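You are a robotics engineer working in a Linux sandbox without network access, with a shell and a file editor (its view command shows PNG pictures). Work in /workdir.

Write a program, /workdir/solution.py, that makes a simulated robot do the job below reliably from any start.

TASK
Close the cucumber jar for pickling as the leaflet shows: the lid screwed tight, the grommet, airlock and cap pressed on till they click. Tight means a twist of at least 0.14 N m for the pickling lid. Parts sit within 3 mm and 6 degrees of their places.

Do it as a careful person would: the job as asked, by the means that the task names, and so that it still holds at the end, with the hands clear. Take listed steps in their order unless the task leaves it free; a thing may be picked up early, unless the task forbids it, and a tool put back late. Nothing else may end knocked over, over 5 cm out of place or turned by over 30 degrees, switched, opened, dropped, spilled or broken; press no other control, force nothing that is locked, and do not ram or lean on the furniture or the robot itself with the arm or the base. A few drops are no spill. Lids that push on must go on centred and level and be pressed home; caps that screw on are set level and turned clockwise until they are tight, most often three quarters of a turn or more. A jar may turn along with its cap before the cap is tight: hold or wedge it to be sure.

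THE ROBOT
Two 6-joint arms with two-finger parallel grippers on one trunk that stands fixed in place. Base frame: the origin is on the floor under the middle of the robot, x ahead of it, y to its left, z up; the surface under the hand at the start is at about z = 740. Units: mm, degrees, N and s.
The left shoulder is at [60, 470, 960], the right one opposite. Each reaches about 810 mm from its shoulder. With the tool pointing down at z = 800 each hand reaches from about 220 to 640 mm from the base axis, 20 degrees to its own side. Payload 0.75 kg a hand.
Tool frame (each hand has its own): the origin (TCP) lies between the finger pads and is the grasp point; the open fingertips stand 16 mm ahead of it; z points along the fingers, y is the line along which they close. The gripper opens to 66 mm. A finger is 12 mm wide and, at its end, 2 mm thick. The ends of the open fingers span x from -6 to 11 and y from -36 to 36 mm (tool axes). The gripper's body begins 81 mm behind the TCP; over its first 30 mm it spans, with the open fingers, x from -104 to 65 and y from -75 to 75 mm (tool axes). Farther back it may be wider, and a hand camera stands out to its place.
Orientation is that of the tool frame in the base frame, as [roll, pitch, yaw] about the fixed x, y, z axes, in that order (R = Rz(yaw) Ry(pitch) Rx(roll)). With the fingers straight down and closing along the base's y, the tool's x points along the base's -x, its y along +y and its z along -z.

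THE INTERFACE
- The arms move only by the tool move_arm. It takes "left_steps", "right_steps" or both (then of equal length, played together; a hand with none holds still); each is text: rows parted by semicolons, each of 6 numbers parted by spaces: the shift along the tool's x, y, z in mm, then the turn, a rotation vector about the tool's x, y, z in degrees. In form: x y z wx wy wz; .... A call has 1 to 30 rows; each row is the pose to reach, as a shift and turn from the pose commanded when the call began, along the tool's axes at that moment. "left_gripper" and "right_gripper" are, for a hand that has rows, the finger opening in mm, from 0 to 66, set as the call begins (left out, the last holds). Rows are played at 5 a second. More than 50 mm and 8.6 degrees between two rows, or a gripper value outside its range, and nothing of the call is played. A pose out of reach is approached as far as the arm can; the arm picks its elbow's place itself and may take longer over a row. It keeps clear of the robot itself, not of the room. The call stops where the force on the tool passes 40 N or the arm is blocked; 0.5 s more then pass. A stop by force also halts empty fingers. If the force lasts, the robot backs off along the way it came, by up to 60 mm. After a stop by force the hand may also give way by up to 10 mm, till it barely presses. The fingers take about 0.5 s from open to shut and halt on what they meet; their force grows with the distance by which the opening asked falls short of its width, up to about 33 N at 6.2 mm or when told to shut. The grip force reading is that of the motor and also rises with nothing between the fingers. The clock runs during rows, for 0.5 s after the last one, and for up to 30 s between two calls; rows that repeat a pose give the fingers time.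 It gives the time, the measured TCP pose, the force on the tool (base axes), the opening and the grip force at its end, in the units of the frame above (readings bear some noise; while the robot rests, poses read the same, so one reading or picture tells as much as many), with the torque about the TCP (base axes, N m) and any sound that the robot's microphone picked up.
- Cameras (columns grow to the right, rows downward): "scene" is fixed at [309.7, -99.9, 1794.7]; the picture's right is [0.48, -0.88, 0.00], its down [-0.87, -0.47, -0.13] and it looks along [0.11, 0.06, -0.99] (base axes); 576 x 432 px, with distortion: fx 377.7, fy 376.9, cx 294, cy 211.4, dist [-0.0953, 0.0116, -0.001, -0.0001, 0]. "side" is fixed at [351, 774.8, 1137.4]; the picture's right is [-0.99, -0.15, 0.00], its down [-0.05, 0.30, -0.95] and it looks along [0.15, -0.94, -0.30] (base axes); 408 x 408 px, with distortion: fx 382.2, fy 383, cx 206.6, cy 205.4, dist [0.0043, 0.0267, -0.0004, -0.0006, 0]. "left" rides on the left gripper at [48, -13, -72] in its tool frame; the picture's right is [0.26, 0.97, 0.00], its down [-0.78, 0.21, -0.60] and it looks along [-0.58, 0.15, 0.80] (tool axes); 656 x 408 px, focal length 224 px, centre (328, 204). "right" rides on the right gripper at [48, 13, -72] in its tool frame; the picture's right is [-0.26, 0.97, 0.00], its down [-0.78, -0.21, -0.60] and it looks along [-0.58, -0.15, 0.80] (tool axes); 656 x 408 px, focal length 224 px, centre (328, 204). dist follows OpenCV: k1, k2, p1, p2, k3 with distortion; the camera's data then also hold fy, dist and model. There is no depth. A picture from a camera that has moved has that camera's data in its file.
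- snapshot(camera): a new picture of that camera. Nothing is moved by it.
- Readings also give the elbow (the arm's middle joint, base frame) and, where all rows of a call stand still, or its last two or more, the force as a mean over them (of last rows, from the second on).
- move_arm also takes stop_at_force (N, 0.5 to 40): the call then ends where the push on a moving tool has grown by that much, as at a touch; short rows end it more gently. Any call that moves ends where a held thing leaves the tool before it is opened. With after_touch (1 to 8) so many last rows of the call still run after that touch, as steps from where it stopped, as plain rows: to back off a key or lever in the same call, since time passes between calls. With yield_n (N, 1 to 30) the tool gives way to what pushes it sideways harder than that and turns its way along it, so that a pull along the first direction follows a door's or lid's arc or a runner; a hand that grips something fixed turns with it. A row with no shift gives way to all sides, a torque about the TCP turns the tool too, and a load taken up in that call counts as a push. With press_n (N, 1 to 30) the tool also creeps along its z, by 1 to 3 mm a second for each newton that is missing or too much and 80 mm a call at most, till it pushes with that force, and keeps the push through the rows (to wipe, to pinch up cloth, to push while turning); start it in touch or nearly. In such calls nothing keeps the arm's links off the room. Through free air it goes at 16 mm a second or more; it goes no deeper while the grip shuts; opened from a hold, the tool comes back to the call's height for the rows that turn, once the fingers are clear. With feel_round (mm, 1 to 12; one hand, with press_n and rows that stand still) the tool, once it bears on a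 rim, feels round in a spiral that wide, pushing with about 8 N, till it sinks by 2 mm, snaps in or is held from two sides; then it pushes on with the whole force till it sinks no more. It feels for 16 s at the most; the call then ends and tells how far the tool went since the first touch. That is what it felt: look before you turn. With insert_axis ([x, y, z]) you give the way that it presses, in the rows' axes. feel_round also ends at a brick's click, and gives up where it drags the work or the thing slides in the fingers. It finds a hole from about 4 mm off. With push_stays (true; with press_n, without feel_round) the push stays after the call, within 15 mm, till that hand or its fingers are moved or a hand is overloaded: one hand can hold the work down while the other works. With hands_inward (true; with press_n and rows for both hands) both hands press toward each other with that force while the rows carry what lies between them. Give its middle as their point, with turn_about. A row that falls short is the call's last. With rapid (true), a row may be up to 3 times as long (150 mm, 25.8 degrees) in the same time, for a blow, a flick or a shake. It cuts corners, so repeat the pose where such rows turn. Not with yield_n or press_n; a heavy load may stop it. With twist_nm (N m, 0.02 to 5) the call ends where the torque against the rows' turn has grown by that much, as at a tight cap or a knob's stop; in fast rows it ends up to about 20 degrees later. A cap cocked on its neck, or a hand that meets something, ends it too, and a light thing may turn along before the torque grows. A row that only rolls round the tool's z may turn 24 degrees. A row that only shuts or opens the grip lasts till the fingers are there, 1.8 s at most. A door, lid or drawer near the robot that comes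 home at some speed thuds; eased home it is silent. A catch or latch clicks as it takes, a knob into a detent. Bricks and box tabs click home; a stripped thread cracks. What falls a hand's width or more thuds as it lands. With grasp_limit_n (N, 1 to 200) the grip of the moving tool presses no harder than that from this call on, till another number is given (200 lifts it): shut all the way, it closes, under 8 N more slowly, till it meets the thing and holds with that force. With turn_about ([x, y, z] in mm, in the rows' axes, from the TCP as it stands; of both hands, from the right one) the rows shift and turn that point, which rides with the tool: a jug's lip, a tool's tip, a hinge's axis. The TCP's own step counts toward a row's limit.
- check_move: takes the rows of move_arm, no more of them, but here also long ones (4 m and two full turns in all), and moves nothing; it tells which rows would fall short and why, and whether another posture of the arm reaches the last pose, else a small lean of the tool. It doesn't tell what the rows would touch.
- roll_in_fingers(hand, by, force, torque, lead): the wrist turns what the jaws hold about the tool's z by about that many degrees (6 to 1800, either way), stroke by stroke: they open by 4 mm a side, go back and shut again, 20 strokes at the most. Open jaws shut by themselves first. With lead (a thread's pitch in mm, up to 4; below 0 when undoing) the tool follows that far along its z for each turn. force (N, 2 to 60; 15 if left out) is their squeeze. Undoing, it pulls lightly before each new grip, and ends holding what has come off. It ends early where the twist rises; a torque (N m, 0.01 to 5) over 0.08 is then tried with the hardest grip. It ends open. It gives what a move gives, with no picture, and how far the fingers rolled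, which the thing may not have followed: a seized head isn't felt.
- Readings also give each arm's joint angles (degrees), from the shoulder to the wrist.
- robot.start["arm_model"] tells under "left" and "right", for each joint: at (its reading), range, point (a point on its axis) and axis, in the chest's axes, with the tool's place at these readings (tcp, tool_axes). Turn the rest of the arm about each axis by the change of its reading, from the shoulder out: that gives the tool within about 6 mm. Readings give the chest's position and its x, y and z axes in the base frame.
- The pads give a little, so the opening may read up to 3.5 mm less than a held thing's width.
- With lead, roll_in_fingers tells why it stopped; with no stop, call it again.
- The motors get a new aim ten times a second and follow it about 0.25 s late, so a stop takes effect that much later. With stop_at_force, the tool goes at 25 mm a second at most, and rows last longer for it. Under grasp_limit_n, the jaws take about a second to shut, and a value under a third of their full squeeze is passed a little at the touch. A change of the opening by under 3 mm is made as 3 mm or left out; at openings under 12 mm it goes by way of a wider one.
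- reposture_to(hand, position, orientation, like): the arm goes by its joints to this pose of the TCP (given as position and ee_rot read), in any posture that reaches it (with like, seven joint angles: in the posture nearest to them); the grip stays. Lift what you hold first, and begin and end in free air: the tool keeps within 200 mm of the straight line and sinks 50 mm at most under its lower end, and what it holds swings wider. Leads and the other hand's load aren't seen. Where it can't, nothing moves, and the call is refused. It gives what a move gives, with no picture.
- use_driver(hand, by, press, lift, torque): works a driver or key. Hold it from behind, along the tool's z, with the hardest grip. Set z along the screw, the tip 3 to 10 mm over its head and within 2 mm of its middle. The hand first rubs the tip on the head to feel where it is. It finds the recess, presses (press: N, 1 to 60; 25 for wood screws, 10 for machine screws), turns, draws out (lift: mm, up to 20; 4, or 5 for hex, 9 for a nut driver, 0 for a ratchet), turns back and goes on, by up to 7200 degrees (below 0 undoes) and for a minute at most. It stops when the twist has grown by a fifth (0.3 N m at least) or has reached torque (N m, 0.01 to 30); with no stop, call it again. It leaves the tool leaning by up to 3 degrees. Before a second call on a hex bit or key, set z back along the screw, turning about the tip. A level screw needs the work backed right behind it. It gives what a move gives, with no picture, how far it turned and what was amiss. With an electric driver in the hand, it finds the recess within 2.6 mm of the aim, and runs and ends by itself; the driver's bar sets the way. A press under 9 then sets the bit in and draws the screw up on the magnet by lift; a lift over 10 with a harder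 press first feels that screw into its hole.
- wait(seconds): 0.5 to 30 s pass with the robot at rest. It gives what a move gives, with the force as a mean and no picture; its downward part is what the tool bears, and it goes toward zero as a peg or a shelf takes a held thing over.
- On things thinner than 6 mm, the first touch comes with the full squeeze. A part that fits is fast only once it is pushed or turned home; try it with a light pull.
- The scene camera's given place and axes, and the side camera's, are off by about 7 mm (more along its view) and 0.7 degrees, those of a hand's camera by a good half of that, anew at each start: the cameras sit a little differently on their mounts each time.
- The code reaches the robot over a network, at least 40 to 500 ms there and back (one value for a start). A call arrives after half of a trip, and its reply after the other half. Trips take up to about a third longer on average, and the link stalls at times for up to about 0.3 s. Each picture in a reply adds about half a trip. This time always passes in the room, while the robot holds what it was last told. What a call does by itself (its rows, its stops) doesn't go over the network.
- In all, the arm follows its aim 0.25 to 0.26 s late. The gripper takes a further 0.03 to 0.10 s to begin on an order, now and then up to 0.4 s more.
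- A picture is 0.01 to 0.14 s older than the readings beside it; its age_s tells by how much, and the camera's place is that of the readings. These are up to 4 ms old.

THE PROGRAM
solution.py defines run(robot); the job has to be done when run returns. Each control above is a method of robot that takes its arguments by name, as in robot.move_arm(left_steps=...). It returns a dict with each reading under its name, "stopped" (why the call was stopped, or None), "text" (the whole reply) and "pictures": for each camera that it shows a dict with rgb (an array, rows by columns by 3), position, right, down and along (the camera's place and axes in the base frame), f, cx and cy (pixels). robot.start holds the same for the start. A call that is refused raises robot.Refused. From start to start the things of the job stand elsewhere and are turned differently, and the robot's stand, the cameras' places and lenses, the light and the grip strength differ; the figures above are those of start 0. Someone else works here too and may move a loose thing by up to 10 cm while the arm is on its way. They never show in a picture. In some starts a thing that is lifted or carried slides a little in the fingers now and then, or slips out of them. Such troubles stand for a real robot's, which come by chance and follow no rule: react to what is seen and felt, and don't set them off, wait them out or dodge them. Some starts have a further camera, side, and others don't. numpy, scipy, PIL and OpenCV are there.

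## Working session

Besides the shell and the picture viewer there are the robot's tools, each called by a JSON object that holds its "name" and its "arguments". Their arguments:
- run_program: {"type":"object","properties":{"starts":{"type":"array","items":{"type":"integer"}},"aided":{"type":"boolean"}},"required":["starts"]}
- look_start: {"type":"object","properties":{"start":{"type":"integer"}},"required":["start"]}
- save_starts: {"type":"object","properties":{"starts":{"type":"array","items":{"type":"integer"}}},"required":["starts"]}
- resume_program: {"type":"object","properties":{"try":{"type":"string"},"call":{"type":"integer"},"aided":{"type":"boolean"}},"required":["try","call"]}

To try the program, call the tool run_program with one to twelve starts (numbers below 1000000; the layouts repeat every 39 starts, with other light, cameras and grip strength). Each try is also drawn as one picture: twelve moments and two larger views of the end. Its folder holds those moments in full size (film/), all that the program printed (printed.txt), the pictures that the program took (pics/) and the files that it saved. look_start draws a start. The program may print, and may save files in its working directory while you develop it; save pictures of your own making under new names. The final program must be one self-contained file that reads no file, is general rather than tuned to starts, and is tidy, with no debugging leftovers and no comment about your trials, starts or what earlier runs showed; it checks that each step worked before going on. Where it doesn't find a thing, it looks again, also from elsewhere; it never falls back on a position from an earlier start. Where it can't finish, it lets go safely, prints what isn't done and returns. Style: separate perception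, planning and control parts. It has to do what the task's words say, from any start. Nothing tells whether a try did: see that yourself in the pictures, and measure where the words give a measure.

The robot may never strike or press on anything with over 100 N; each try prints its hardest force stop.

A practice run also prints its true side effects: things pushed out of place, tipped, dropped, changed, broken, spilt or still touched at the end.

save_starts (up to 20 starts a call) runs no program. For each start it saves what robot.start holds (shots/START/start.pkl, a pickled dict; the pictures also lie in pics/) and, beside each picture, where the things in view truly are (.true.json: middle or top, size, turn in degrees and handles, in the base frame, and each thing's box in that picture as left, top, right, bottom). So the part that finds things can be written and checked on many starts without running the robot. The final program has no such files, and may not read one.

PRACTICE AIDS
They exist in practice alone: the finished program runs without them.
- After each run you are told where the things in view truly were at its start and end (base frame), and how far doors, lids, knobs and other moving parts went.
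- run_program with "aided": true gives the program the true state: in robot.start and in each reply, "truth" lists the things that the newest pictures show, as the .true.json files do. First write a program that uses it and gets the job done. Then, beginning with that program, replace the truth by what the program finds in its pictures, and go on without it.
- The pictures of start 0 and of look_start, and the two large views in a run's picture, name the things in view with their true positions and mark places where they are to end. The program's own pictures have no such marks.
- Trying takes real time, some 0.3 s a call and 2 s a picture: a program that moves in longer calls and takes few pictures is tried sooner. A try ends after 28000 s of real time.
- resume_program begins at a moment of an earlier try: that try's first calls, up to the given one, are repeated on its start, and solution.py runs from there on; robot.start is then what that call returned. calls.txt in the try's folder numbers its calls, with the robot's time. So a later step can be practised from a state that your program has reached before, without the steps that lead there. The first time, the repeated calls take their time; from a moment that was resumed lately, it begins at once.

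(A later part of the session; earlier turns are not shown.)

```bash
cd /workdir && cat dev/src/15_parts.py dev/src/25_world.py dev/src/40_control.py
```

```text
TABLE_Z = 740.0


@dataclass(frozen=True)
class Shape:
    """A round part: its section as (radius, height) corners, and the range of its colour.

    The colour is given against the table's wood, as lowest and highest values of
    log(red / green), log(blue / green) and log(green). Rings are further circles that show
    as edges; of a clear part only they and the flanks do.
    """
    name: str
    profile: tuple
    colour: tuple
    rings: tuple = ()
    clear: bool = False

    @property
    def radius(self):
        return max(r for r, _ in self.profile)

    @property
    def height(self):
        return max(z for _, z in self.profile)


WOOD_COLOUR = ((-0.15, -0.2, -1.0), (0.15, 0.24, 0.5))
WHITE_COLOUR = ((-0.42, 0.26, 0.25), (-0.2, 0.55, 1.2))
JAR = Shape("jar", ((0, 0), (47, 0), (47, 125), (41.5, 148), (41.5, 165), (38, 165),
                    (38, 121), (0, 121)),
            ((-0.55, -0.25, -0.9), (-0.22, 0.24, 0.25)),
            rings=((38, 165), (41.5, 165), (43.5, 126.5)), clear=True)
PRESS = Shape("press", ((0, 0), (36, 0), (36, 3), (6.7, 3), (6.7, 36), (5, 38.5), (0, 38.5)),
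              ((-1.4, -0.45, -1.0), (-0.58, 0.22, 0.7)))
WEIGHT = Shape("weight", ((7.3, 0), (34, 0), (34, 13.3), (14.7, 13.3), (14.7, 33.7), (7.3, 33.7)),
               ((-0.9, 0.35, -0.8), (-0.45, 0.7, 0.9)))
LID = Shape("lid", ((8.1, 0), (46.4, 0), (46.4, 17.2), (20.5, 17.2), (20.5, 35.5), (8.1, 35.5)),
            ((-0.42, 0.26, 0.1), (-0.2, 0.55, 1.2)))
GROMMET = Shape("grommet", ((5.2, 0), (7.5, 0), (7.5, 8.6), (12.9, 8.6), (12.9, 15.6), (11.9, 16.8),
                            (5.2, 16.8)),
                ((-0.45, 0.2, -2.6), (-0.05, 0.65, -0.6)))
AIRLOCK = Shape("airlock", ((0, 0), (3.2, 0), (4.2, 2), (4.2, 17.5), (16.5, 30.5), (16.5, 92.3),
                            (14.5, 92.3), (14.5, 31.5), (0, 31.5)),
                ((-0.42, 0.22, -0.4), (-0.15, 0.52, 0.42)), rings=((16.8, 59.6), (16.8, 60.9)))
FLOAT = Shape("float", ((0, 0), (11.5, 0), (11.5, 39.4), (9.5, 41.6), (0, 41.6)),
              ((-0.4, -1.8, -0.7), (0.1, -0.32, 1.0)))
CAP = Shape("cap", ((0, 0), (20, 0), (20, 10.5), (18.8, 12), (0, 12)),
            ((0.22, 0.1, -1.3), (1.3, 0.6, 0.6)))
BLOCK = Shape("block", ((0, 0), (45, 0), (45, 28), (0, 28)),     # a cylinder round its corners
              ((-0.27, -0.03, 0.3), (-0.08, 0.2, 0.9)))
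PARTS = (PRESS, WEIGHT, LID, GROMMET, AIRLOCK, FLOAT, CAP)


@dataclass(frozen=True)
class Thing:
    """A part in a pose: the middle of its underside and the direction of its axis."""
    shape: Shape
    foot: np.ndarray
    axis: np.ndarray = field(default_factory=UP.copy)

    def at(self, height):
        return self.foot + height * self.axis

    @property
    def middle(self):
        return self.at(self.shape.height / 2)

    @property
    def lying(self):
        return abs(self.axis[2]) < 0.95

    def moved(self, shift):
        return replace(self, foot=self.foot + shift)

    def carried(self, place, axes):
        """This thing, given in a frame with that place and those axes, in the outer frame."""
        return Thing(self.shape, place + axes @ self.foot, axes @ self.axis)

    def seen_from(self, place, axes):
        return self.carried(-place @ axes, axes.T)

    def points(self, radius, height, angle):
        local = np.stack(np.broadcast_arrays(radius * np.cos(angle), radius * np.sin(angle),
                                             height), axis=-1)
        return self.foot + local @ frame_along(self.axis).T

    def hull(self, count=12):
        """Points round each corner of the section."""
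        radius, height = np.array(self.shape.profile, float).T[:, :, None]
        return self.points(radius, height, np.linspace(0, 2 * np.pi, count, endpoint=False))


def level_axes(count, lean=90.0):
    return list(about(2, np.arange(count) * 360.0 / count) @ about(1, lean)[:, 2])


def resting(shape, xy=(0.0, 0.0), axis=UP):
    """The part on the table, its middle over xy."""
    thing = Thing(shape, -axis * shape.height / 2, axis)
    return thing.moved(np.r_[xy[0], xy[1], TABLE_Z - thing.hull(72)[..., 2].min()])


def lying_lean(shape):
    """The angle from upright at which a part comes to rest on its side."""
    hull = cv2.convexHull(np.float32(shape.profile), clockwise=False)[:, 0]
    runs = np.roll(hull, -1, axis=0) - hull
    outward, upward = runs[np.argmax(runs[:, 1])]
    return 90 - np.degrees(np.arctan2(outward, upward))
@dataclass(frozen=True)
class Leaflet:
    """The leaflet's foot line on the table: its middle and the way that the sheet leans."""
    foot: np.ndarray
    away: np.ndarray
    half_width: float


def find_leaflet(view, things):
    grid = np.stack(np.meshgrid(np.arange(380.0, 900, 4), np.arange(-520.0, 520, 4), [TABLE_Z]),
                    axis=-1)[:, :, 0]
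    white = sample(view.likeness(WHITE_COLOUR) * view.free_of(things), view.project(grid)) > 0.3
    white = cv2.morphologyEx(white.astype(np.uint8), cv2.MORPH_OPEN, np.ones((3, 3)))
    white = cv2.morphologyEx(white, cv2.MORPH_CLOSE, np.ones((5, 5)))
    count, labels, stats, _ = cv2.connectedComponentsWithStats(white)
    if count < 2 or stats[1:, cv2.CC_STAT_AREA].max() < 400:
        return None
    cells = grid[labels == 1 + np.argmax(stats[1:, cv2.CC_STAT_AREA])]

    def front(away):
        return cells[cells @ away < np.percentile(cells @ away, 0.3) + 20]

    away = max(about(2, np.arange(-40.0, 41))[:, :, 0], key=lambda way: len(front(way)))
    across = np.cross(UP, away)
    low, high = np.percentile(front(away) @ across, [0, 100])
    foot = away * np.min(front(away) @ away) + across * (low + high) / 2 + TABLE_Z * UP
    return Leaflet(foot, away, max((high - low) / 2, 210.0))


class World:
    """Where the things are: those on the table, and the stack of parts in and on the jar."""

    GUIDES = (PRESS, WEIGHT, LID, FLOAT, CAP)

    def __init__(self):
        self.rig = Rig()
        self.things, self.marks, self.stack, self.leaflet = {}, {}, [JAR], None

    def others(self, *shapes):
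        return [thing for shape, thing in self.things.items() if shape not in shapes]

    def put(self, thing):
        """Records a new pose; earlier sightings of the part no longer tell where it is."""
        self.things[thing.shape] = thing
        self.marks.pop(thing.shape, None)

    def remove(self, shape):
        self.things.pop(shape, None)
        self.marks.pop(shape, None)

    @property
    def anchor(self):
        """The part of the stack that shows best where the jar stands."""
        return next(shape for shape in (LID, WEIGHT, PRESS, JAR) if shape in self.stack)

    def move_stack(self, anchor):
        """Records a new pose of the anchor; the rest of the stack follows it over the table."""
        shift = (anchor.foot - self.things[anchor.shape].foot) * LEVEL
        for shape in self.stack:
            self.put(anchor if shape is anchor.shape else self.things[shape].moved(shift))

    def calibrate(self, views):
        """Learns the rig's errors from the fingers and from the parts of the plainest colours.

        Tells whether enough of these parts were in sight.
        """
        rig = self.rig
        rig.forget()
        self.things, self.marks = {}, {}
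        for camera in rig.values:
            own = [view for view in views if view.camera == camera]
            rig.wood[camera] = wood_tone(own)
            if camera in SIDES:
                rig.learn_mount(own)
        for view in views:
            rig.aim(view)
        for shape in self.GUIDES:
            found = [(view, *search_table([view], [resting(shape)])) for view in views]
            found = [each for each in found if each[2] > 0.45]
            if len(found) < 2:
                continue
            middles = np.array([thing.middle for _, thing, _ in found])
            votes = np.exp(-(np.linalg.norm(middles - middles[:, None], axis=2) / 80)**2)
            votes = max(votes * [score**2 for _, _, score in found], key=np.sum)
            self.things[shape] = resting(shape, votes @ middles / votes.sum())
            self.marks[shape] = rig.add_landmark(self.things[shape].middle)
            for (view, thing, _), vote in zip(found, votes):
                if vote > 0.05:
                    rig.add_sighting(view, self.marks[shape], thing)
        if len(self.marks) < 3:
            return False
        self.adjust(views, (20, 8, 3))
        for doubt in (4.0, 1.5):
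            rig.sightings = []
            for view in views:
                self.sight(view, self.marks, doubt)
            self.adjust(views)
        return True

    def adjust(self, views, scales=(2.5,)):
        self.rig.adjust(scales)
        for shape, mark in self.marks.items():
            thing = self.things[shape]
            self.things[shape] = thing.moved(self.rig.landmarks[mark] - thing.middle)
        for view in views:
            self.rig.aim(view)

    def cover(self, view, thing, held=None):
        """The things that may hide part of this one in a view."""
        def nearer(other):
            if thing.shape in self.stack and other.shape in self.stack:
                return self.stack.index(other.shape) > self.stack.index(thing.shape)
            return (np.linalg.norm((other.middle - view.place)[:2])
                    < np.linalg.norm((thing.middle - view.place)[:2]))

        cover = [other for other in self.others(thing.shape) if nearer(other)]
        return cover + ([held.carried(*self.rig.tool(view.camera, view.q))] if held else [])

    def fit(self, view, thing, spread, held=None):
        """The part's outline fitted in a view, or None if it is out of sight there."""
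        cover = self.cover(view, thing, held)
        points, _, contour = outline(thing, view.place, 5)
        if np.mean(sample(view.free_of(cover), view.project(points[contour])[None])) < 0.25:
            return None
        return fit_outline(view, thing, spread, cover)

    def sight(self, view, shapes, doubt, held=None):
        """Adds what a view shows of the landmarks to the calibration."""
        for shape in shapes:
            fit = self.fit(view, self.things[shape], spread_of(doubt, doubt), held)
            if fit and fit.good:
                self.rig.add_sighting(view, self.marks[shape], fit.thing, fit.information)

    def search(self, poses, views):
        """Looks all over the table for a part in one of these poses; gives it as found, or None."""
        shape = poses[0].shape
        taken = self.others(shape, *(self.stack if shape in self.stack else ()))
        thing, score = search_table(views, poses, taken)
        if score < 0.3:
            return None
        if shape is BLOCK:
            return thing
        guesses = [thing]
        if abs(thing.axis[2]) < 0.05:
            guesses.append(resting(shape, 2 * skin(thing).mean(axis=0) - thing.middle, -thing.axis))
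        spread = spread_of(4, 0.5, 0, 8 * thing.lying)
        fits = max(([fit for view in views if (fit := self.fit(view, guess, spread))]
                    for guess in guesses), key=lambda fits: sum(fit.support**2 for fit in fits))
        found = [fit.thing for fit in fits if fit.good]
        if not found:
            return None
        axis = unit(np.median([each.axis for each in found], axis=0))
        middle = np.r_[np.median([each.middle for each in found], axis=0)[:2], thing.middle[2]]
        return Thing(shape, middle - axis * shape.height / 2, axis)
# =============================================================================================
# Control: moving the soft arms
# =============================================================================================

JOINT_STIFFNESS = np.array([1.4, 4.4, 4.1, 1.5, 2.0, 1.0])         # N m per degree
JOINT_FRICTION = np.array([0.22, 0.68, 0.38, 0.06, 0.06, 0.22])    # in degrees of command
ROW_SHIFT, ROW_TURN, MOST_ROWS = 45.0, 8.0, 30


def gravity_lead(q):
    """How far the command has to lead the joints to bear the arm's weight."""
    upper, fore = np.sin(np.radians([q[1] + 11.0, q[1] + q[2]]))
    return np.array([0.0, -1.15 * upper - 0.45 * fore, -0.35 * fore, 0.0, -0.25, 0.0])


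def push_lead(side, q, push, point):
    """How far the command has to lead for a point of the tool to push straight down."""
    return -push * np.degrees(arm_jacobian(side, q, point)[2]) / 1000 / JOINT_STIFFNESS


def row_lengths(side, path):
    """How many rows of the greatest length it takes from each point of a joint path to the next."""
    _, _, tcp, axes = arm_chain(side, path)
    shift = np.linalg.norm(np.diff(tcp, axis=0), axis=1)
    swing = np.linalg.norm(rotvec_of(axes[1:] @ np.swapaxes(axes[:-1], 1, 2)), axis=1)
    return np.maximum(shift / ROW_SHIFT, swing / ROW_TURN) + 1e-9


def interpolated(path, marks, at):
    """The joint angles at some marks, of a path whose points have the given marks."""
    return np.column_stack([np.interp(at, marks, joint) for joint in np.transpose(path)])


def in_reach(path):
    if not np.isfinite(path).all():
        raise Trouble("a pose is out of reach")


class Arm:
    """One arm's readings, and the joint angles that it is thought to be commanded to."""

    def __init__(self, side, reply):
        self.side = side
        self.read(reply)
        self.bias = np.zeros(6)    # the lead that is needed beyond gravity_lead
        self.restart()

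    def restart(self):
        """At the start and after a stop, the arm is commanded to stay where it is."""
        self.command = self.holding(self.q)
        self.drag = np.zeros(6)    # how far each joint's friction is taken up, from -1 to 1

    def read(self, reply):
        axes = Rotation.from_euler("xyz", reply[self.side + "_ee_rot"], degrees=True).as_matrix()
        self.q = arm_joints(self.side, np.array(reply[self.side + "_position"], float), axes)
        self.opening = reply[self.side + "_grip_width"]
        self.squeeze = reply[self.side + "_grip_force"]
        self.force = np.array(reply.get(self.side + "_mean force", reply[self.side + "_ft_force"]))
        self.torque = np.array(reply[self.side + "_torque"], float)

    def holding(self, q):
        """The command under which the joints rest at q without any strain."""
        return q + gravity_lead(q) + self.bias

    def learn_bias(self):
        self.bias += 0.5 * (self.command - JOINT_FRICTION * self.drag - self.holding(self.q))

    def steps(self, commands):
        """The rows that take the command through these joint angles; they then count as sent."""
        _, _, tcp, axes = arm_chain(self.side, np.vstack([self.command, commands]))
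        rows = np.hstack([(tcp[1:] - tcp[0]) @ axes[0], rotvec_of(axes[0].T @ axes[1:])])
        for change in np.diff(np.vstack([self.command, commands]), axis=0):
            self.drag = np.clip(self.drag + change / JOINT_FRICTION, -1, 1)
        self.command = np.array(commands[-1])
        return "; ".join(" ".join(f"{value:.3f}" for value in row) for row in rows)

    def commands_along(self, path, push=0.0, point=(0.0, 0.0, 0.0)):
        """Commands for a joint path, led by what weight, friction and a push will hold back."""
        commands = []
        for before, q in zip([self.q, *path], path):
            lead = push_lead(self.side, q, push, point)
            way = np.tanh((q - before + np.clip(lead, -0.3, 0.3)) / 0.2)
            commands.append(self.holding(q) + lead + JOINT_FRICTION * way)
        return commands


class Body:
    """The robot's two arms, its cameras and its microphone."""

    def __init__(self, robot):
        self.robot = robot
        self.arms = {side: Arm(side, robot.start) for side in SIDES}
        self.clicks = 0            # how many fits were heard to snap in and not to pop out again

    def listen(self, reply):
        heard = str(reply.get("heard"))
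        self.clicks += heard.count("snap") + heard.count("click") - heard.count("pop")
        return reply

    def send(self, commands, opening=None, **options):
        """Plays joint commands, given for each arm that moves; tells why they stopped, if so."""
        paths = {side: in_reach([self.arms[side].command, *rows]) for side, rows in commands.items()}
        lengths = np.max([row_lengths(side, path) for side, path in paths.items()], axis=0)
        marks = np.concatenate([row + np.linspace(0, 1, int(length / 1.04) + 2)[1:]
                                for row, length in enumerate(lengths)])
        for batch in np.array_split(marks, (len(marks) - 1) // MOST_ROWS + 1):
            for side, path in paths.items():
                rows = interpolated(path, np.arange(len(path)), batch)
                options[side + "_steps"] = self.arms[side].steps(rows)
                if opening is not None:
                    options[side + "_gripper"] = float(opening)
            reply = self.listen(self.robot.move_arm(**options))
            for arm in self.arms.values():
                arm.read(reply)
            if reply["stopped"]:
                for side in paths:
                    self.arms[side].restart()
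                return reply["stopped"]
        return None

    def travel(self, paths, opening=None):
        """Moves one arm or both through free air along joint paths, easing into the end."""
        fine, marks = {}, {}
        for side, path in paths.items():
            corners = [self.arms[side].command, *self.arms[side].commands_along(in_reach(path))]
            fine[side] = np.vstack([np.linspace(a, b, 40) for a, b in zip(corners, corners[1:])])
            marks[side] = np.r_[0.0, np.cumsum(row_lengths(side, fine[side]))]
        length = max(0.3, *(each[-1] for each in marks.values()))
        rows = int(np.ceil(length + 0.6))
        shares = np.r_[np.linspace(0, 1 - min(0.25 / length, 0.4), rows + 1)[1:], 1.0]
        stopped = self.send({side: interpolated(fine[side], marks[side], shares * marks[side][-1])
                             for side in paths}, opening)
        if stopped:
            raise Trouble(f"the arm did not get there: {stopped}")
        for side in paths:
            self.arms[side].learn_bias()

    def bear(self, side, path, push, point, **options):
        """Follows a fine joint path while a point of the tool pushes straight down."""
        arm = self.arms[side]
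        commands = arm.commands_along(in_reach(path), push, point)
        return self.send({side: [(arm.command + commands[0]) / 2, *commands]}, **options)

    def relax(self, side):
        """Takes all strain off the joints where they stand."""
        arm = self.arms[side]
        self.send({side: np.linspace(arm.command, arm.holding(arm.q), 4)[1:]})

    def grip(self, side, opening, rows=2, **options):
        self.send({side: [self.arms[side].command] * rows}, opening, **options)

    def miss(self, side, goal, point):
        """How far a point of the tool is from where it would be at the goal's joint angles."""
        _, _, tcp, axes = arm_chain(side, in_reach([goal, self.arms[side].q]))
        return np.subtract(*(tcp + axes @ point))

    def nudge(self, side, goal, point, height_weight=0.7):
        """Moves a point of the tool a short way to its goal, sparing joints that would reverse."""
        arm = self.arms[side]
        slope = arm_jacobian(side, arm.q, point)
        weights = np.array([2.0, 2.0, height_weight, 1.2, 1.2, 0.3])
        wanted = np.r_[self.miss(side, goal, point), slope[3:] @ (goal - arm.q)] * weights
        slope = slope * weights[:, None]
        options = []
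        for used in product((0, 1), repeat=3):
            part = slope * np.r_[used, 1, 1, 1]
            change = np.linalg.solve(part.T @ part + 0.3 * np.eye(6), part.T @ wanted)
            slack = np.tanh(np.abs(change) / 0.03) * JOINT_FRICTION * (np.sign(change) - arm.drag)
            doubt = part * (0.25 * np.abs(slack) + 0.06)
            options.append((np.sum((wanted - part @ change)**2) + np.sum(doubt**2), change + slack))
        change = min(options, key=lambda option: option[0])[1]
        rows = int(np.linalg.norm(wanted[:3] / weights[:3]) / 8) + 1
        return self.send({side: arm.command + np.outer(np.r_[1:rows + 1, rows] / rows, change)})

    def picture(self, camera):
        opening = self.arms[camera].opening if camera in SIDES else None
        reply = self.listen(self.robot.snapshot(camera=camera))
        return View(camera, reply["pictures"][camera], opening)
```

```bash
cd /workdir && cat dev/src/dbg.py 2>/dev/null || cat dev/dbg.py; ls runs/020_start6 | head -20; cat runs/020_start6/printed.txt | head -40
```

```text
import os as _os, time as _time, traceback as _tb
NAME={'jar':'cucumber jar','press':'pickle press','weight':'pickling weight','lid':'pickling lid','grommet':'grommet','airlock':'airlock','float':'airlock float','cap':'airlock cap','block':'airlock block'}
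DBG=dict(t=0,pic=0,ims={},robot=None)
def log(*a): print('%3d %5.1f'%(DBG['robot'].n,DBG['t']),*a,file=DBG['f'],flush=True)
def _wrap(cls,name,after=None,before=None):
    f=getattr(cls,name)
    def g(*a,**k):
        if before: before(*a,**k)
        r=f(*a,**k)
        if after: after(r,*a,**k)
        return r
    setattr(cls,name,g)
def tilt_of(h): return np.degrees(np.arctan2(-h.axis[0],-h.axis[2]))
def _sent(st,b,commands,opening=None,**k):
    r=DBG['robot'].last; DBG['t']=r['time_s']; side=list(commands)[0]; a=b.arms[side]; p=arm_chain(side,a.q)[2]
    ex={k:str(v)[:90] for k,v in r.items() if k in('heard','stopped') and v is not None}
    log('  mv',side[0],len(commands[side]),'p',p.round(1),'F',a.force.round(1),'tz',a.torque[2],'g',a.opening,a.squeeze,{k:v for k,v in k.items() if not k.endswith(('steps','gripper','_n'))} or '',ex or '')
_wrap(Body,'send',_sent)
_fit=fit_outline
def fit_outline(view,guess,spread,cover=()):
    f=_fit(view,guess,spread,cover)
    if getattr(view,'n',0) and view.pixel_size(guess.middle)<1.0:
        d=f.thing.foot-guess.foot
        if _sys._getframe(2).f_code.co_name!='sight': log('    fit p%d'%view.n,guess.shape.name,'%.2f/%.2f/%.2f'%(f.support,f.visible,f.colour),'d',d.round(1),'%.1f deg'%angle_between(f.thing.axis,guess.axis),'foot',f.thing.foot.round(1),'' if f.good else 'BAD')
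        im=DBG['ims'].setdefault(view.n,{}); im[guess.shape.name]=(view.project(outline(f.thing,view.place,4*view.pixel_size(guess.middle))[0]),f.good)
        out=np.clip(255*(view.image/255)**.8,0,255).astype(np.uint8)[:,:,::-1].copy()
        for uv,good in im.values():
            for x,y in np.round(uv).astype(int):
                if 0<=x<out.shape[1] and 0<=y<out.shape[0]: out[y,x]=(255,0,255) if good else (0,0,255)
        cv2.putText(out,str(view.n),(3,14),0,.5,(255,255,0),1); cv2.imwrite('p%03d.png'%view.n,out)
    return f
def _pic(v,b,c):
    if DBG.get('on'): v.n=DBG['robot'].n; cv2.imwrite('p%03d.png'%v.n,np.clip(v.image,0,255).astype(np.uint8)[:,:,::-1])
_wrap(Body,'picture',_pic)
_wrap(Skills,'survey',lambda r,j:(DBG.update(on=1),log('SURVEY',*['%s %s'%(k.name,t.middle[:2].round()) for k,t in j.world.things.items()])))
_wrap(Skills,'pick',None,lambda j,s:log('PICK',s.held.shape.name,s.side,'tilt %.0f head %.0f cost %.1f'%(tilt_of(s.held),s.heading,s.cost),j.world.things[s.held.shape].middle.round(1)))
_wrap(Skills,'grasp',lambda r,j,s,t:log('HELD',(j.load.foot-s.held.foot).round(1),j.load.axis))
_wrap(Skills,'watch_load',lambda r,j,v:j.hold is DBG['h'] or log('SLID',(j.load.foot-DBG['h'].held.foot).round(1),'%.1f deg'%angle_between(j.load.axis,DBG['h'].held.axis)),lambda j,v:DBG.update(h=j.hold))
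for _n in ('sweep','find_jar','set_down','centre','put_aside','back_off'): _wrap(Skills,_n,None,lambda *a,_n=_n,**k:log(_n.upper()))
for _n in ('insert','screw','press_home','inspect','locate','leave'): _wrap(Job,_n,None,lambda *a,_n=_n,**k:log(_n.upper()))
_wrap(Job,'stray',lambda r,j,s:(log('STRAY %.1f'%r,(j.world.things[s].foot-j.world.things[JAR].foot)[:2].round(1))))
_wrap(Job,'lower',lambda r,*a:log('LOWERED',r))
_wrap(Job,'place',None,lambda j,s:checkpoint(j,s.name))
def _tr(s,*a): log('TROUBLE',*a)
Trouble.__init__=_tr
def truth(*names):
    T=DBG['robot'].snapshot(camera='scene').get('truth') or []
    log('TRUTH',*['%s %s %s yaw %s tilt %s |'%(n,t['centre'],t['foot_top_z'],t['yaw'],t['tilt']) for n in names for t in T if t['name']==NAME[n]])
class _P(_pk.Pickler):
    def persistent_id(s,o):
        if isinstance(o,Shape): return o.name
        if isinstance(o,Recorder): return 'ROBOT'
    def reducer_override(s,o):
        if isinstance(o,type) and globals().get(o.__name__) is o and o.__module__==Job.__module__: return eval,('__import__("builtins")._G["%s"]'%o.__name__,)
        if isinstance(o,View): return _pk.copyreg._reconstructor if 0 else __import__('copyreg')._reconstructor,(View,object,None),{**o.__dict__,'image':np.zeros(o.image.shape[:2]+(0,),np.uint8),'free':None,'cache':{}}
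        return NotImplemented
class _U(_pk.Unpickler):
    def persistent_load(s,n): return DBG['robot'] if n=='ROBOT' else globals()[n.upper()]
__import__('builtins')._G=globals()
def checkpoint(job,tag,extra=None):
    n=DBG['robot'].n; log('CHECKPOINT',tag,'call',n)
    with open('ck_%s.pkl'%tag,'wb') as f: _P(f).dump((job,extra,n))
def restore(path):
    job,extra,DBG['robot'].n=_U(open('/workdir/runs/'+path+'.pkl','rb')).load(); DBG['on']=1
    for a in job.body.arms.values(): a.__dict__.setdefault('bias',np.zeros(6))
    return job,extra
def begin(robot):
    DBG['f']=open('log.txt','w'); DBG['robot']=Recorder(robot); return DBG['robot']
_wrap(Skills,'step',lambda r,*a,**k:log('    off',r.round(1)))
_wrap(Job,'swing',lambda r,*a,**k:log('    swung',r[0].round(0)))
_wrap(Planner,'stroke',lambda r,*a:log('STROKE',r[0].side,'tilt %.0f head %.0f cost %.1f'%(tilt_of(r[0].held),r[0].heading,r[0].cost),r[1]))
_run=run
def run(robot):
    try: _run(begin(robot))
    except Exception: log('CRASH',_tb.format_exc()); raise
    log('END')
calls.txt
ck_airlock.pkl
ck_float.pkl
ck_grommet.pkl
ck_lid.pkl
ck_press.pkl
ck_weight.pkl
film
film.png
log.txt
p019.png
p021.png
p024.png
p030.png
p032.png
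p035.png
p046.png
p051.png
p064.png
p067.png
press: in place
weight: in place
lid: in place
grommet: the grommet is not where it was
grommet: in place
airlock: in place
float: the fingers did not close on the float
float: the fingertips do not meet the airlock
float: the float is not where it was
float: the float is not where it was
float: the float is not where it was
float: the float is not where it was
Stopped: the float is not in place after 6 attempts. Not done: float, cap.
```

```bash
cd /workdir && grep -v -E "^\S+ +\S+ (mv|off)" runs/020_start6/log.txt | cut -c1-200 | sed -n 1,400p | grep -n -E "PICK|HELD|SLID|INSERT|LOWERED|LEAVE|STRAY|STROKE|INSPECT|LOCATE|SWEEP|TROUBLE|CHECKPOINT|BAD" | head -80
```

```text
11: 19  27.0 CHECKPOINT press call 19
12: 19  27.0 PICK press right tilt 0 head 65 cost 0.6 [285.3  57.6 759.2]
26: 28  39.1 HELD [-0.1  0.  -0.1] [-0.  0. -1.]
29: 30  40.6 INSERT
55: 46  58.2 LOWERED True
56: 46  58.2 LEAVE
65: 51  63.7 STRAY 1.7 [1.7 0.1]
79: 59  74.4 HELD [1.4 0.  1.4] [-0.01 -0.   -1.  ]
80: 59  74.4 LEAVE
88: 64  80.0     fit p64 jar 0.54/1.00/0.92 d [ 0.1  0.2 -0.1] 0.0 deg foot [ 428.9 -153.7  739.1] BAD
89: 64  80.0 STRAY 1.4 [-0.9 -1.1]
90: 64  80.0 CHECKPOINT weight call 64
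91: 64  80.0 PICK weight left tilt -6 head 320 cost 1.0 [415.8 199.9 756.8]
104: 73  95.3 HELD [0.3 0.  0.5] [ 0.11 -0.   -0.99]
119: 83 106.8 PICK weight right tilt 30 head 65 cost 1.9 [329.6 140.6 756.8]
137: 94 124.5 HELD [0.6 0.  0.6] [-0.5  -0.   -0.87]
140: 96 125.9 INSERT
171:114 145.4 LOWERED True
172:114 145.4 LEAVE
183:120 152.8 STRAY 0.7 [ 0.3 -0.6]
184:120 152.8 CHECKPOINT lid call 120
185:120 152.8 PICK lid right tilt 12 head 55 cost 1.3 [420.1  39.7 757.8]
196:127 161.8 HELD [1.5 0.  0.7] [-0.2   0.   -0.98]
199:129 163.2 INSERT
218:141 175.7 LOWERED True
219:141 175.7 LEAVE
222:143 178.6 INSPECT
226:145 179.7 STROKE right tilt 0 head 120 cost 2.4 160.0
272:180 251.8 INSPECT
275:182 253.1 CHECKPOINT grommet call 182
276:182 253.1 PICK grommet right tilt 0 head 25 cost 0.6 [ 443.5 -386.2  748.4]
278:184 257.2     fit p184 grommet 0.12/1.00/0.00 d [ 0.4  0.8 -0.5] 0.0 deg foot [ 443.9 -385.4  739.5] BAD
279:184 257.2 TROUBLE the grommet is not where it was
283:186 260.2 LOCATE
285:188 261.7     fit p188 grommet 0.11/1.00/0.00 d [ 3.8  2.5 -0.1] 0.0 deg foot [ 447.4 -383.7  739.9] BAD
286:188 261.7 SWEEP
289:192 267.0 PICK grommet right tilt 0 head 0 cost 0.6 [ 462.3 -455.5  748.4]
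298:198 277.1 HELD [-1.   0.  -1.6] [ 0.01 -0.   -1.  ]
301:200 278.5 INSERT
321:212 291.7 LOWERED True
322:212 291.7 LEAVE
325:214 294.9 INSPECT
348:229 313.0 INSPECT
352:231 314.1 CHECKPOINT airlock call 231
353:231 314.1 PICK airlock right tilt -81 head 355 cost 0.8 [287.1 -47.4 756.5]
362:237 326.8 HELD [1.  0.  0.6] [ 0.99 -0.   -0.15]
365:239 328.2 INSERT
388:253 345.0 LOWERED True
397:261 356.6 LEAVE
400:263 359.1 INSPECT
```

```bash
cd /workdir && sed -n 300,470p runs/020_start6/log.txt | cut -c1-170
```

```text
200 278.5     fit p200 grommet 0.58/0.63/0.94 d [ 0.4  0.  -2. ] 1.8 deg foot [ 462.2 -456.3  793.8] 
200 278.5 INSERT
201 281.9   mv r 12 p [ 426.3 -136.4 1046.4] F [-5.4 -4.9 -2.9] tz 0.02 g 20.3 5.3  
202 281.9     fit p202 grommet 0.55/0.63/0.94 d [ 0.5  0.5 -2.9] 2.1 deg foot [ 428.1 -131.4 1017.3] 
202 281.9     fit p202 lid 0.98/0.95/0.98 d [0.  0.1 0.7] 0.0 deg foot [ 429.  -154.8  891.9] 
203 283.7   mv r 4 p [ 427.6 -159.9  968.3] F [5.1 4.5 0.5] tz -0.08 g 20.6 6.3  
204 284.9   mv r 2 p [ 428.  -160.   963.6] F [ 0.3 -0.3  1.4] tz 0.01 g 25.0 3.6  
205 284.9     fit p205 grommet 0.84/0.72/0.96 d [-0.6 -0.1 -0.5] 2.3 deg foot [ 429.3 -156.   937. ] 
205 284.9     fit p205 lid 0.79/0.58/0.97 d [-0.8 -0.3 -0.6] 0.0 deg foot [ 428.2 -155.1  891.3] 
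206 286.3   mv r 2 p [ 427.6 -158.8  958.8] F [0.9 0.6 1.2] tz 0.01 g 25.0 4.5  
206 286.3     off [ 1.1  0.5 12.1]
207 287.4   mv r 2 p [ 426.  -159.5  953.2] F [0.8 1.4 0.5] tz 0.05 g 25.0 4.1  
207 287.4     off [-0.6 -0.3  6.5]
208 288.4   mv r 2 p [ 426.5 -159.1  949.3] F [2.8 1.3 2.1] tz 0.03 g 25.0 4.6  
208 288.4     off [0.  0.3 2.6]
209 289.4   mv r 2 p [ 426.6 -159.2  947.5] F [4.7 2.5 0.4] tz 0.01 g 25.0 4.4  
209 289.4     off [0.2 0.2 0.8]
210 290.5   mv r 2 p [ 426.1 -159.5  946. ] F [2.8 0.3 5.5] tz 0.06 g 24.8 3.4  
210 290.5     off [-0.4 -0.1 -0.7]
211 291.7   mv r 3 p [ 426.1 -159.4  946. ] F [1.7 1.4 1.7] tz -0.02 g 24.8 3.8  
212 291.7     fit p212 grommet 0.76/0.70/0.98 d [ 0.1 -0.3  1.4] 1.4 deg foot [ 428.  -155.5  921.2] 
212 291.7 LOWERED True
212 291.7 LEAVE
213 293.6   mv r 2 p [ 426.1 -159.4  946.1] F [ 0.9  0.5 -0.1] tz 0.03 g 37.8 0.0  
214 294.9   mv r 3 p [ 426.1 -159.6  980.7] F [ 0.  -0.1 -3.3] tz -0.01 g 37.8 0.1  
214 294.9 INSPECT
215 295.9   mv r 2 p [ 426.2 -159.8  982.3] F [-0.1  0.1  0.1] tz 0.02 g 49.8 0.1  
216 295.9     fit p216 lid 0.78/0.84/1.00 d [ 0.4 -0.   0.3] 0.0 deg foot [ 428.6 -155.1  891.6] 
216 295.9     fit p216 grommet 0.97/1.00/0.99 d [ 0.1  0.  -0.2] 0.6 deg foot [ 428.7 -155.1  920.3] 
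216 295.9 PRESS_HOME
217 298.5   mv r 4 p [ 429.3 -158.1  978.3] F [4.8 2.9 0. ] tz 0.09 g 21.8 0.1  
218 299.7   mv r 3 p [ 428.2 -158.3  964.9] F [0.3 0.3 1.7] tz 0.02 g 15.8 0.0  
219 300.7   mv r 2 p [ 427.8 -158.8  957.7] F [-2.1 -1.6  0.7] tz 0.03 g 15.8 0.0  
219 300.7     off [-0.9 -1.   2.4]
220 301.8   mv r 2 p [ 429.  -157.3  957.5] F [0.3 0.8 0.8] tz -0.06 g 15.8 0.0  
220 301.8     off [0.4 0.6 2.1]
221 302.8   mv r 2 p [ 428.7 -157.6  954.9] F [2.3 1.3 0.6] tz -0.01 g 15.8 0.1  
221 302.8     off [ 0.1  0.3 -0.5]
222 303.8   mv r 2 p [ 429.  -157.3  953.4] F [1.1 1.5 3.8] tz -0.03 g 15.8 0.0  
222 303.8     off [ 0.5  0.7 -2. ]
223 304.9   mv r 2 p [ 429.3 -157.3  953.1] F [1.4 0.5 8.5] tz 0.0 g 15.8 0.2  
223 304.9     off [ 1.   0.7 -2.3]
224 306.3   mv r 4 p [ 429.3 -157.4  953. ] F [ 1.5  0.7 13.3] tz -0.01 g 15.8 0.2  
225 307.7   mv r 4 p [ 429.1 -157.6  953. ] F [-0.7 -0.9 15.7] tz 0.04 g 15.8 0.2  
226 309.2   mv r 4 p [ 428.8 -157.5  952.9] F [-2.2 -1.6 16.8] tz 0.0 g 15.8 0.1  
227 310.6   mv r 4 p [ 429.2 -157.7  952.2] F [ 0.   0.7 22.6] tz -0.02 g 15.8 0.2  {'heard': 'snap'}
228 311.8   mv r 3 p [ 428.9 -157.4  952.2] F [0.6 0.2 3. ] tz 0.03 g 15.8 0.1  
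229 313.0   mv r 3 p [ 427.4 -159.   989.4] F [ 0.6  0.4 -3. ] tz 0.01 g 15.8 0.2  
229 313.0 INSPECT
230 314.1   mv r 2 p [ 427.6 -158.6  989.9] F [ 0.1 -0.5 -0.2] tz -0.04 g 49.8 0.0  
231 314.1     fit p231 lid 0.82/0.81/1.00 d [0.2 0.  0.3] 0.0 deg foot [ 428.8 -155.1  891.9] 
231 314.1     fit p231 grommet 0.93/1.00/1.00 d [ 0.1  0.1 -0.8] 0.7 deg foot [ 428.9 -155.   919.7] 
231 314.1 CHECKPOINT airlock call 231
231 314.1 PICK airlock right tilt -81 head 355 cost 0.8 [287.1 -47.4 756.5]
232 322.1   mv r 10 p [267.2 -69.4 819.3] F [-0.9 -0.8  1.7] tz 0.0 g 49.8 0.2  
233 322.1     fit p233 airlock 0.68/1.00/1.00 d [-0.5  3.3 -0.6] 0.6 deg foot [323.9 -16.9 755.9] 
233 322.1     fit p233 airlock 0.68/1.00/1.00 d [ 0.1 -0.  -0.1] 0.0 deg foot [323.9 -16.9 755.8] 
234 323.8   mv r 3 p [269.7 -65.2 770.2] F [ 0.5 -0.1  1.4] tz 0.0 g 49.8 0.1  
235 323.8     fit p235 airlock 0.73/1.00/0.97 d [-0.8 -0.1  0.6] 0.1 deg foot [323.1 -17.  756.4] 
236 325.2   mv r 2 p [268.5 -65.6 765.5] F [1.1 0.1 1.5] tz -0.02 g 49.8 0.0  
236 325.2     off [0.6 0.7 1.2]
237 326.8   mv r 4 p [268.4 -65.4 765.4] F [ 0.1 -0.8  4.4] tz -0.02 g 32.6 33.0  
237 326.8 HELD [1.  0.  0.6] [ 0.99 -0.   -0.15]
238 328.2   mv r 4 p [268. -68. 820.] F [-0.2 -0.3 -3.1] tz -0.01 g 32.6 33.9  
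239 328.2     fit p239 airlock 0.74/0.88/0.99 d [ 0.2 -0.2  0.3] 1.1 deg foot [322.9 -19.8 811.4] 
239 328.2 INSERT
240 333.1   mv r 19 p [ 455.5 -168.4 1098.8] F [-6.5 -1.8 -1.6] tz -0.06 g 32.6 33.5  
241 333.1     fit p241 airlock 0.76/0.88/0.86 d [ 0.3 -0.7  0.7] 1.1 deg foot [ 451.4 -157.  1029.6] 
242 334.9   mv r 4 p [ 435.7 -167.8 1026. ] F [ 5.9  2.1 -0.7] tz 0.03 g 32.6 32.9  
243 335.9   mv r 2 p [ 433.6 -168.1 1018.5] F [4.4 0.9 0.3] tz 0.01 g 32.6 33.4  
244 335.9     fit p244 airlock 0.67/0.88/0.92 d [-0.4  0.1 -1.3] 0.4 deg foot [ 428.3 -155.3  945.2] 
244 335.9     fit p244 lid 0.75/0.52/0.96 d [-0.8 -0.3 -1.5] 0.0 deg foot [ 427.8 -153.9  890.4] 
245 337.4   mv r 2 p [ 433.2 -166.9 1012.2] F [3.1 0.6 0.4] tz 0.04 g 32.6 33.2  
245 337.4     off [ 0.1 -0.5 22.7]
246 338.4   mv r 2 p [ 432.1 -166.3 1007.8] F [3.5 0.9 0.6] tz 0.05 g 32.6 32.8  
246 338.4     off [-1.   0.1 18.3]
247 339.7   mv r 3 p [ 433.5 -166.3  997.7] F [-3.1 -2.6  1.7] tz -0.07 g 32.6 32.6  
247 339.7     off [0.2 0.5 8.3]
248 340.7   mv r 2 p [ 433.1 -166.6  993.9] F [-2.2 -1.4  1.1] tz -0.08 g 32.6 33.2  
248 340.7     off [0.2 0.1 4.4]
249 341.7   mv r 2 p [ 433.2 -166.7  990.7] F [-3.2 -0.3  1.4] tz -0.09 g 32.6 33.6  
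249 341.7     off [-0.   0.   1.3]
250 342.8   mv r 2 p [ 433.1 -167.1  989.7] F [-2.4 -1.7  3.4] tz -0.05 g 32.6 33.0  
250 342.8     off [0.  0.1 0.3]
251 343.8   mv r 2 p [ 433.5 -167.1  989.5] F [-3.2 -3.3  5.6] tz -0.02 g 32.6 33.4  
251 343.8     off [0.3 0.5 0.2]
252 345.0   mv r 3 p [ 433.6 -167.1  989.5] F [-1.5  0.1  1. ] tz -0.03 g 32.6 33.2  
253 345.0     fit p253 airlock 0.72/0.90/0.90 d [-0.7 -0.4 -0.2] 0.8 deg foot [ 427.3 -154.   916.9] 
253 345.0 LOWERED True
254 346.8   mv r 4 p [ 433.5 -167.2  989.4] F [ 2.3 -0.   8.7] tz 0.02 g 32.6 32.9  
255 348.2   mv r 4 p [ 433.9 -167.1  989.1] F [ 1.2 -0.7 11.1] tz 0.01 g 32.6 33.5  
256 349.7   mv r 4 p [ 434.2 -167.4  989. ] F [-2.3 -1.9 15.3] tz -0.02 g 32.6 33.2  
257 351.1   mv r 4 p [ 434.4 -167.5  988.9] F [-3.5 -1.4 18.5] tz -0.06 g 32.6 32.5  
258 352.5   mv r 4 p [ 434.6 -167.4  989. ] F [ 1.1 -1.  20.9] tz 0.16 g 32.6 32.8  
259 353.9   mv r 4 p [ 434.5 -167.4  989. ] F [ 1.1 -0.8 22.9] tz 0.05 g 32.6 32.8  
260 355.4   mv r 4 p [ 434.4 -167.7  987.9] F [-2.  -2.7 25.3] tz -0.02 g 32.6 33.0  {'heard': 'snap'}
261 356.6   mv r 3 p [ 434.5 -167.4  987.8] F [-5.2 -1.2 -1.1] tz -0.09 g 32.6 32.6  
261 356.6 LEAVE
262 357.8   mv r 2 p [ 434.7 -167.3  988.1] F [-4.5 -1.6 -0.5] tz 0.01 g 48.6 0.1  
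263 359.1   mv r 3 p [ 432.7 -166.8 1037.1] F [-0.4 -0.3 -2.1] tz -0.07 g 48.6 0.1  
263 359.1 INSPECT
264 360.3   mv r 3 p [ 411.8 -166.9 1064.2] F [ 5.5  1.1 -1.7] tz -0.04 g 48.6 0.0  
265 360.3     fit p265 lid 0.87/0.56/0.86 d [ 0.1 -0.7  0.5] 0.0 deg foot [ 427.9 -154.6  890.9] 
265 360.3     fit p265 airlock 0.78/1.00/0.96 d [-0.5  0.6  0. ] 0.8 deg foot [ 427.4 -154.   917. ] 
265 360.3 CHECKPOINT float call 265
265 360.3 PICK float right tilt 12 head 60 cost 1.2 [ 561.7 -111.1  760.8]
266 367.0   mv r 27 p [ 555.1 -115.   844. ] F [-6.6 -3.7  0.1] tz 0.07 g 30.6 0.1  
267 367.0     fit p267 float 0.95/1.00/1.00 d [-0.8 -0.8  0.3] 0.0 deg foot [ 560.9 -111.9  740.3] 
267 367.0     fit p267 float 0.95/1.00/1.00 d [-0.5 -0.4  0.2] 0.0 deg foot [ 560.7 -111.6  740.2] 
268 368.7   mv r 3 p [ 559.7 -112.8  804.8] F [1.3 1.7 2.7] tz -0.03 g 30.6 0.1  
269 368.7     fit p269 float 0.95/1.00/1.00 d [0.3 0.3 0.5] 0.0 deg foot [ 561.  -111.4  740.8] 
270 370.5   mv r 4 p [ 559.9 -112.4  804.5] F [1.7 1.4 4.1] tz -0.11 g 30.6 0.0  
270 370.5     off [ 2.7  4.6 16.2]
271 371.9   mv r 4 p [ 562.  -112.4  805.5] F [-7.8 -5.   6.6] tz -0.1 g 30.6 0.0  
271 371.9     off [ 4.9  4.6 17.2]
272 373.3   mv r 4 p [ 561.9 -112.9  805. ] F [-6.4 -4.1 -1.1] tz -0.01 g 30.6 0.1  {'stopped': 'stopped in row 4 (right hand): the arm was blocked (forearm on something 
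272 373.3     off [ 4.9  4.2 16.7]
273 374.7   mv r 4 p [ 562.7 -113.   803.8] F [4.6 2.4 2.3] tz 0.01 g 30.6 0.0  
273 374.7     off [ 5.9  4.3 15.5]
274 376.1   mv r 4 p [ 561.1 -115.   802.8] F [3.2 2.8 4.9] tz -0.04 g 30.6 0.0  
274 376.1     off [ 4.4  2.4 14.5]
275 379.2   mv r 4 p [ 561.  -115.3  802.7] F [3.3 2.  4.2] tz -0.07 g 0.0 14.8  
275 379.2 TROUBLE the fingers did not close on the float
275 379.2 BACK_OFF
276 380.4   mv r 3 p [ 562.5 -114.3  802.9] F [-0.1  0.5  0.3] tz -0.05 g 0.0 14.5  
277 381.6   mv r 2 p [ 563.6 -115.3  804.3] F [-1.8 -0.9  0.2] tz -0.05 g 12.0 0.2  {'heard': 'pop'}
278 383.1   mv r 4 p [ 564.2 -115.3  858.8] F [ 0.2  0.2 -2.2] tz 0.02 g 12.0 0.1  
278 383.1 LOCATE
279 384.3   mv r 3 p [ 571.3 -105.5  859.2] F [-6.4 -5.5  0.3] tz 0.04 g 65.8 0.0  
280 384.3     fit p280 float 1.00/1.00/1.00 d [-0.  -0.4 -0.1] 0.0 deg foot [ 560.7 -112.1  740.1] 
280 384.3     fit p280 float 1.00/1.00/1.00 d [-0.3 -0.5  0.1] 0.0 deg foot [ 560.6 -111.9  740.1] 
280 384.3 PICK float right tilt 12 head 60 cost 1.2 [ 560.6 -111.9  760.9]
281 386.2   mv r 3 p [ 553.  -119.3  832. ] F [ 6.9  4.6 -1.1] tz 0.01 g 50.7 0.0  
282 386.2     fit p282 float 0.93/1.00/1.00 d [2.2 2.2 2.7] 0.0 deg foot [ 562.7 -109.7  742.8] 
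282 386.2     fit p282 float 0.93/1.00/1.00 d [-0.1 -0.1  0.3] 0.0 deg foot [ 562.6 -109.9  743.1] 
283 387.8   mv r 3 p [ 558.8 -116.5  846.5] F [-4.6 -4.9 -0.7] tz 0.02 g 32.6 0.1  
284 389.1   mv r 3 p [ 560.6 -113.9  806.2] F [1.  0.8 2.8] tz -0.06 g 32.6 0.1  
285 389.1     fit p285 float 0.93/1.00/1.00 d [-1.8 -1.8 -1.8] 0.0 deg foot [ 560.8 -111.7  741.4] 
286 391.3   mv r 4 p [ 559.1 -121.9  784.7] F [1.7 0.5 1.4] tz 0.04 g 29.9 0.0  
286 391.3     off [ 1.8 -4.8 -4.1]
287 392.3   mv r 2 p [ 554.8 -115.6  783.7] F [-6.5 -4.   0.5] tz -0.02 g 29.9 0.0  {'heard': 'thud'}
287 392.3     off [-2.7  1.7 -5.1]
288 393.4   mv r 2 p [ 555.9 -117.3  787. ] F [-5.1 -3.3  1.2] tz -0.07 g 29.9 0.0  
288 393.4     off [-1.6 -0.2 -1.8]
289 394.4   mv r 2 p [ 558.6 -116.2  792.9] F [-7.  -4.6  1.2] tz -0.04 g 29.9 0.0  
289 394.4     off [1.3 0.9 4.1]
290 395.6   mv r 2 p [ 560.3 -116.2  792.4] F [-1.  -1.2  0.4] tz -0.06 g 29.9 0.1  
290 395.6     off [3.1 0.9 3.6]
291 397.6   mv r 4 p [ 558.4 -116.2  790.9] F [-3.5 -2.1  1.6] tz -0.02 g 22.1 7.8  
291 397.6 HELD [1.8 0.  1.8] [-0.21 -0.   -0.98]
292 399.0   mv r 4 p [ 556.8 -117.   836.9] F [-0.5  1.6 -2.1] tz 0.01 g 22.1 8.2  
293 399.0     fit p293 float 0.96/0.75/0.98 d [ 1.3  1.8 -1.2] 0.3 deg foot [ 560.3 -111.3  786.1] 
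293 399.0 SLID [-1.9 -0.2  1.6] 0.3 deg
293 399.0 INSERT
294 402.6   mv r 13 p [ 400.  -135.4 1075.1] F [4.4 4.9 3.3] tz 0.03 g 22.1 8.5  
295 402.6     fit p295 float 0.98/0.75/1.00 d [-0.1  0.2 -0. ] 0.9 deg foot [ 402.5 -129.6 1024. ] 
295 402.6     fit p295 lid 0.85/0.59/1.00 d [ 0.3 -0.7  0.5] 0.0 deg foot [ 428.2 -155.3  891.3] 
296 404.6   mv r 5 p [ 423.3 -160.5 1080.1] F [-4.  -3.7 -3.2] tz -0.02 g 22.1 8.4  
297 405.7   mv r 2 p [ 425.8 -159.8 1068. ] F [4.4 3.5 1.9] tz -0.04 g 22.1 8.6  
298 405.7     fit p298 float 0.98/0.75/1.00 d [-0.1  0.1  0.7] 1.5 deg foot [ 428.9 -154.5 1017.6] 
298 405.7     fit p298 lid 1.00/0.46/1.00 d [-0.1 -0.2  0.4] 0.0 deg foot [ 428.1 -155.5  891.7] 
298 405.7     fit p298 airlock 0.21/0.89/0.27 d [ 2.1 -0.8  0.5] 0.0 deg foot [ 430.2 -156.3  917.5] BAD
299 407.1   mv r 2 p [ 425.3 -160.6 1063. ] F [4.6 4.7 2.9] tz -0.01 g 22.1 8.6  
299 407.1     off [ 0.2  0.  30.9]
300 408.2   mv r 2 p [ 425.5 -160.2 1059.8] F [4.2 4.2 1.1] tz 0.05 g 22.1 8.2  
300 408.2     off [ 0.5  0.5 27.7]
301 409.4   mv r 3 p [ 424.9 -160.8 1048.7] F [4.4 2.9 1.7] tz 0.03 g 22.1 8.2  
301 409.4     off [-0.5 -0.3 16.6]
302 410.6   mv r 3 p [ 425.1 -160.8 1038.6] F [ 2.4  2.9 -0.1] tz -0.04 g 22.1 8.2  
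302 410.6     off [-0.3 -0.3  6.5]
303 411.7   mv r 2 p [ 425.5 -160.6 1031.8] F [4.2 4.2 1.1] tz -0.07 g 22.1 8.7  
```

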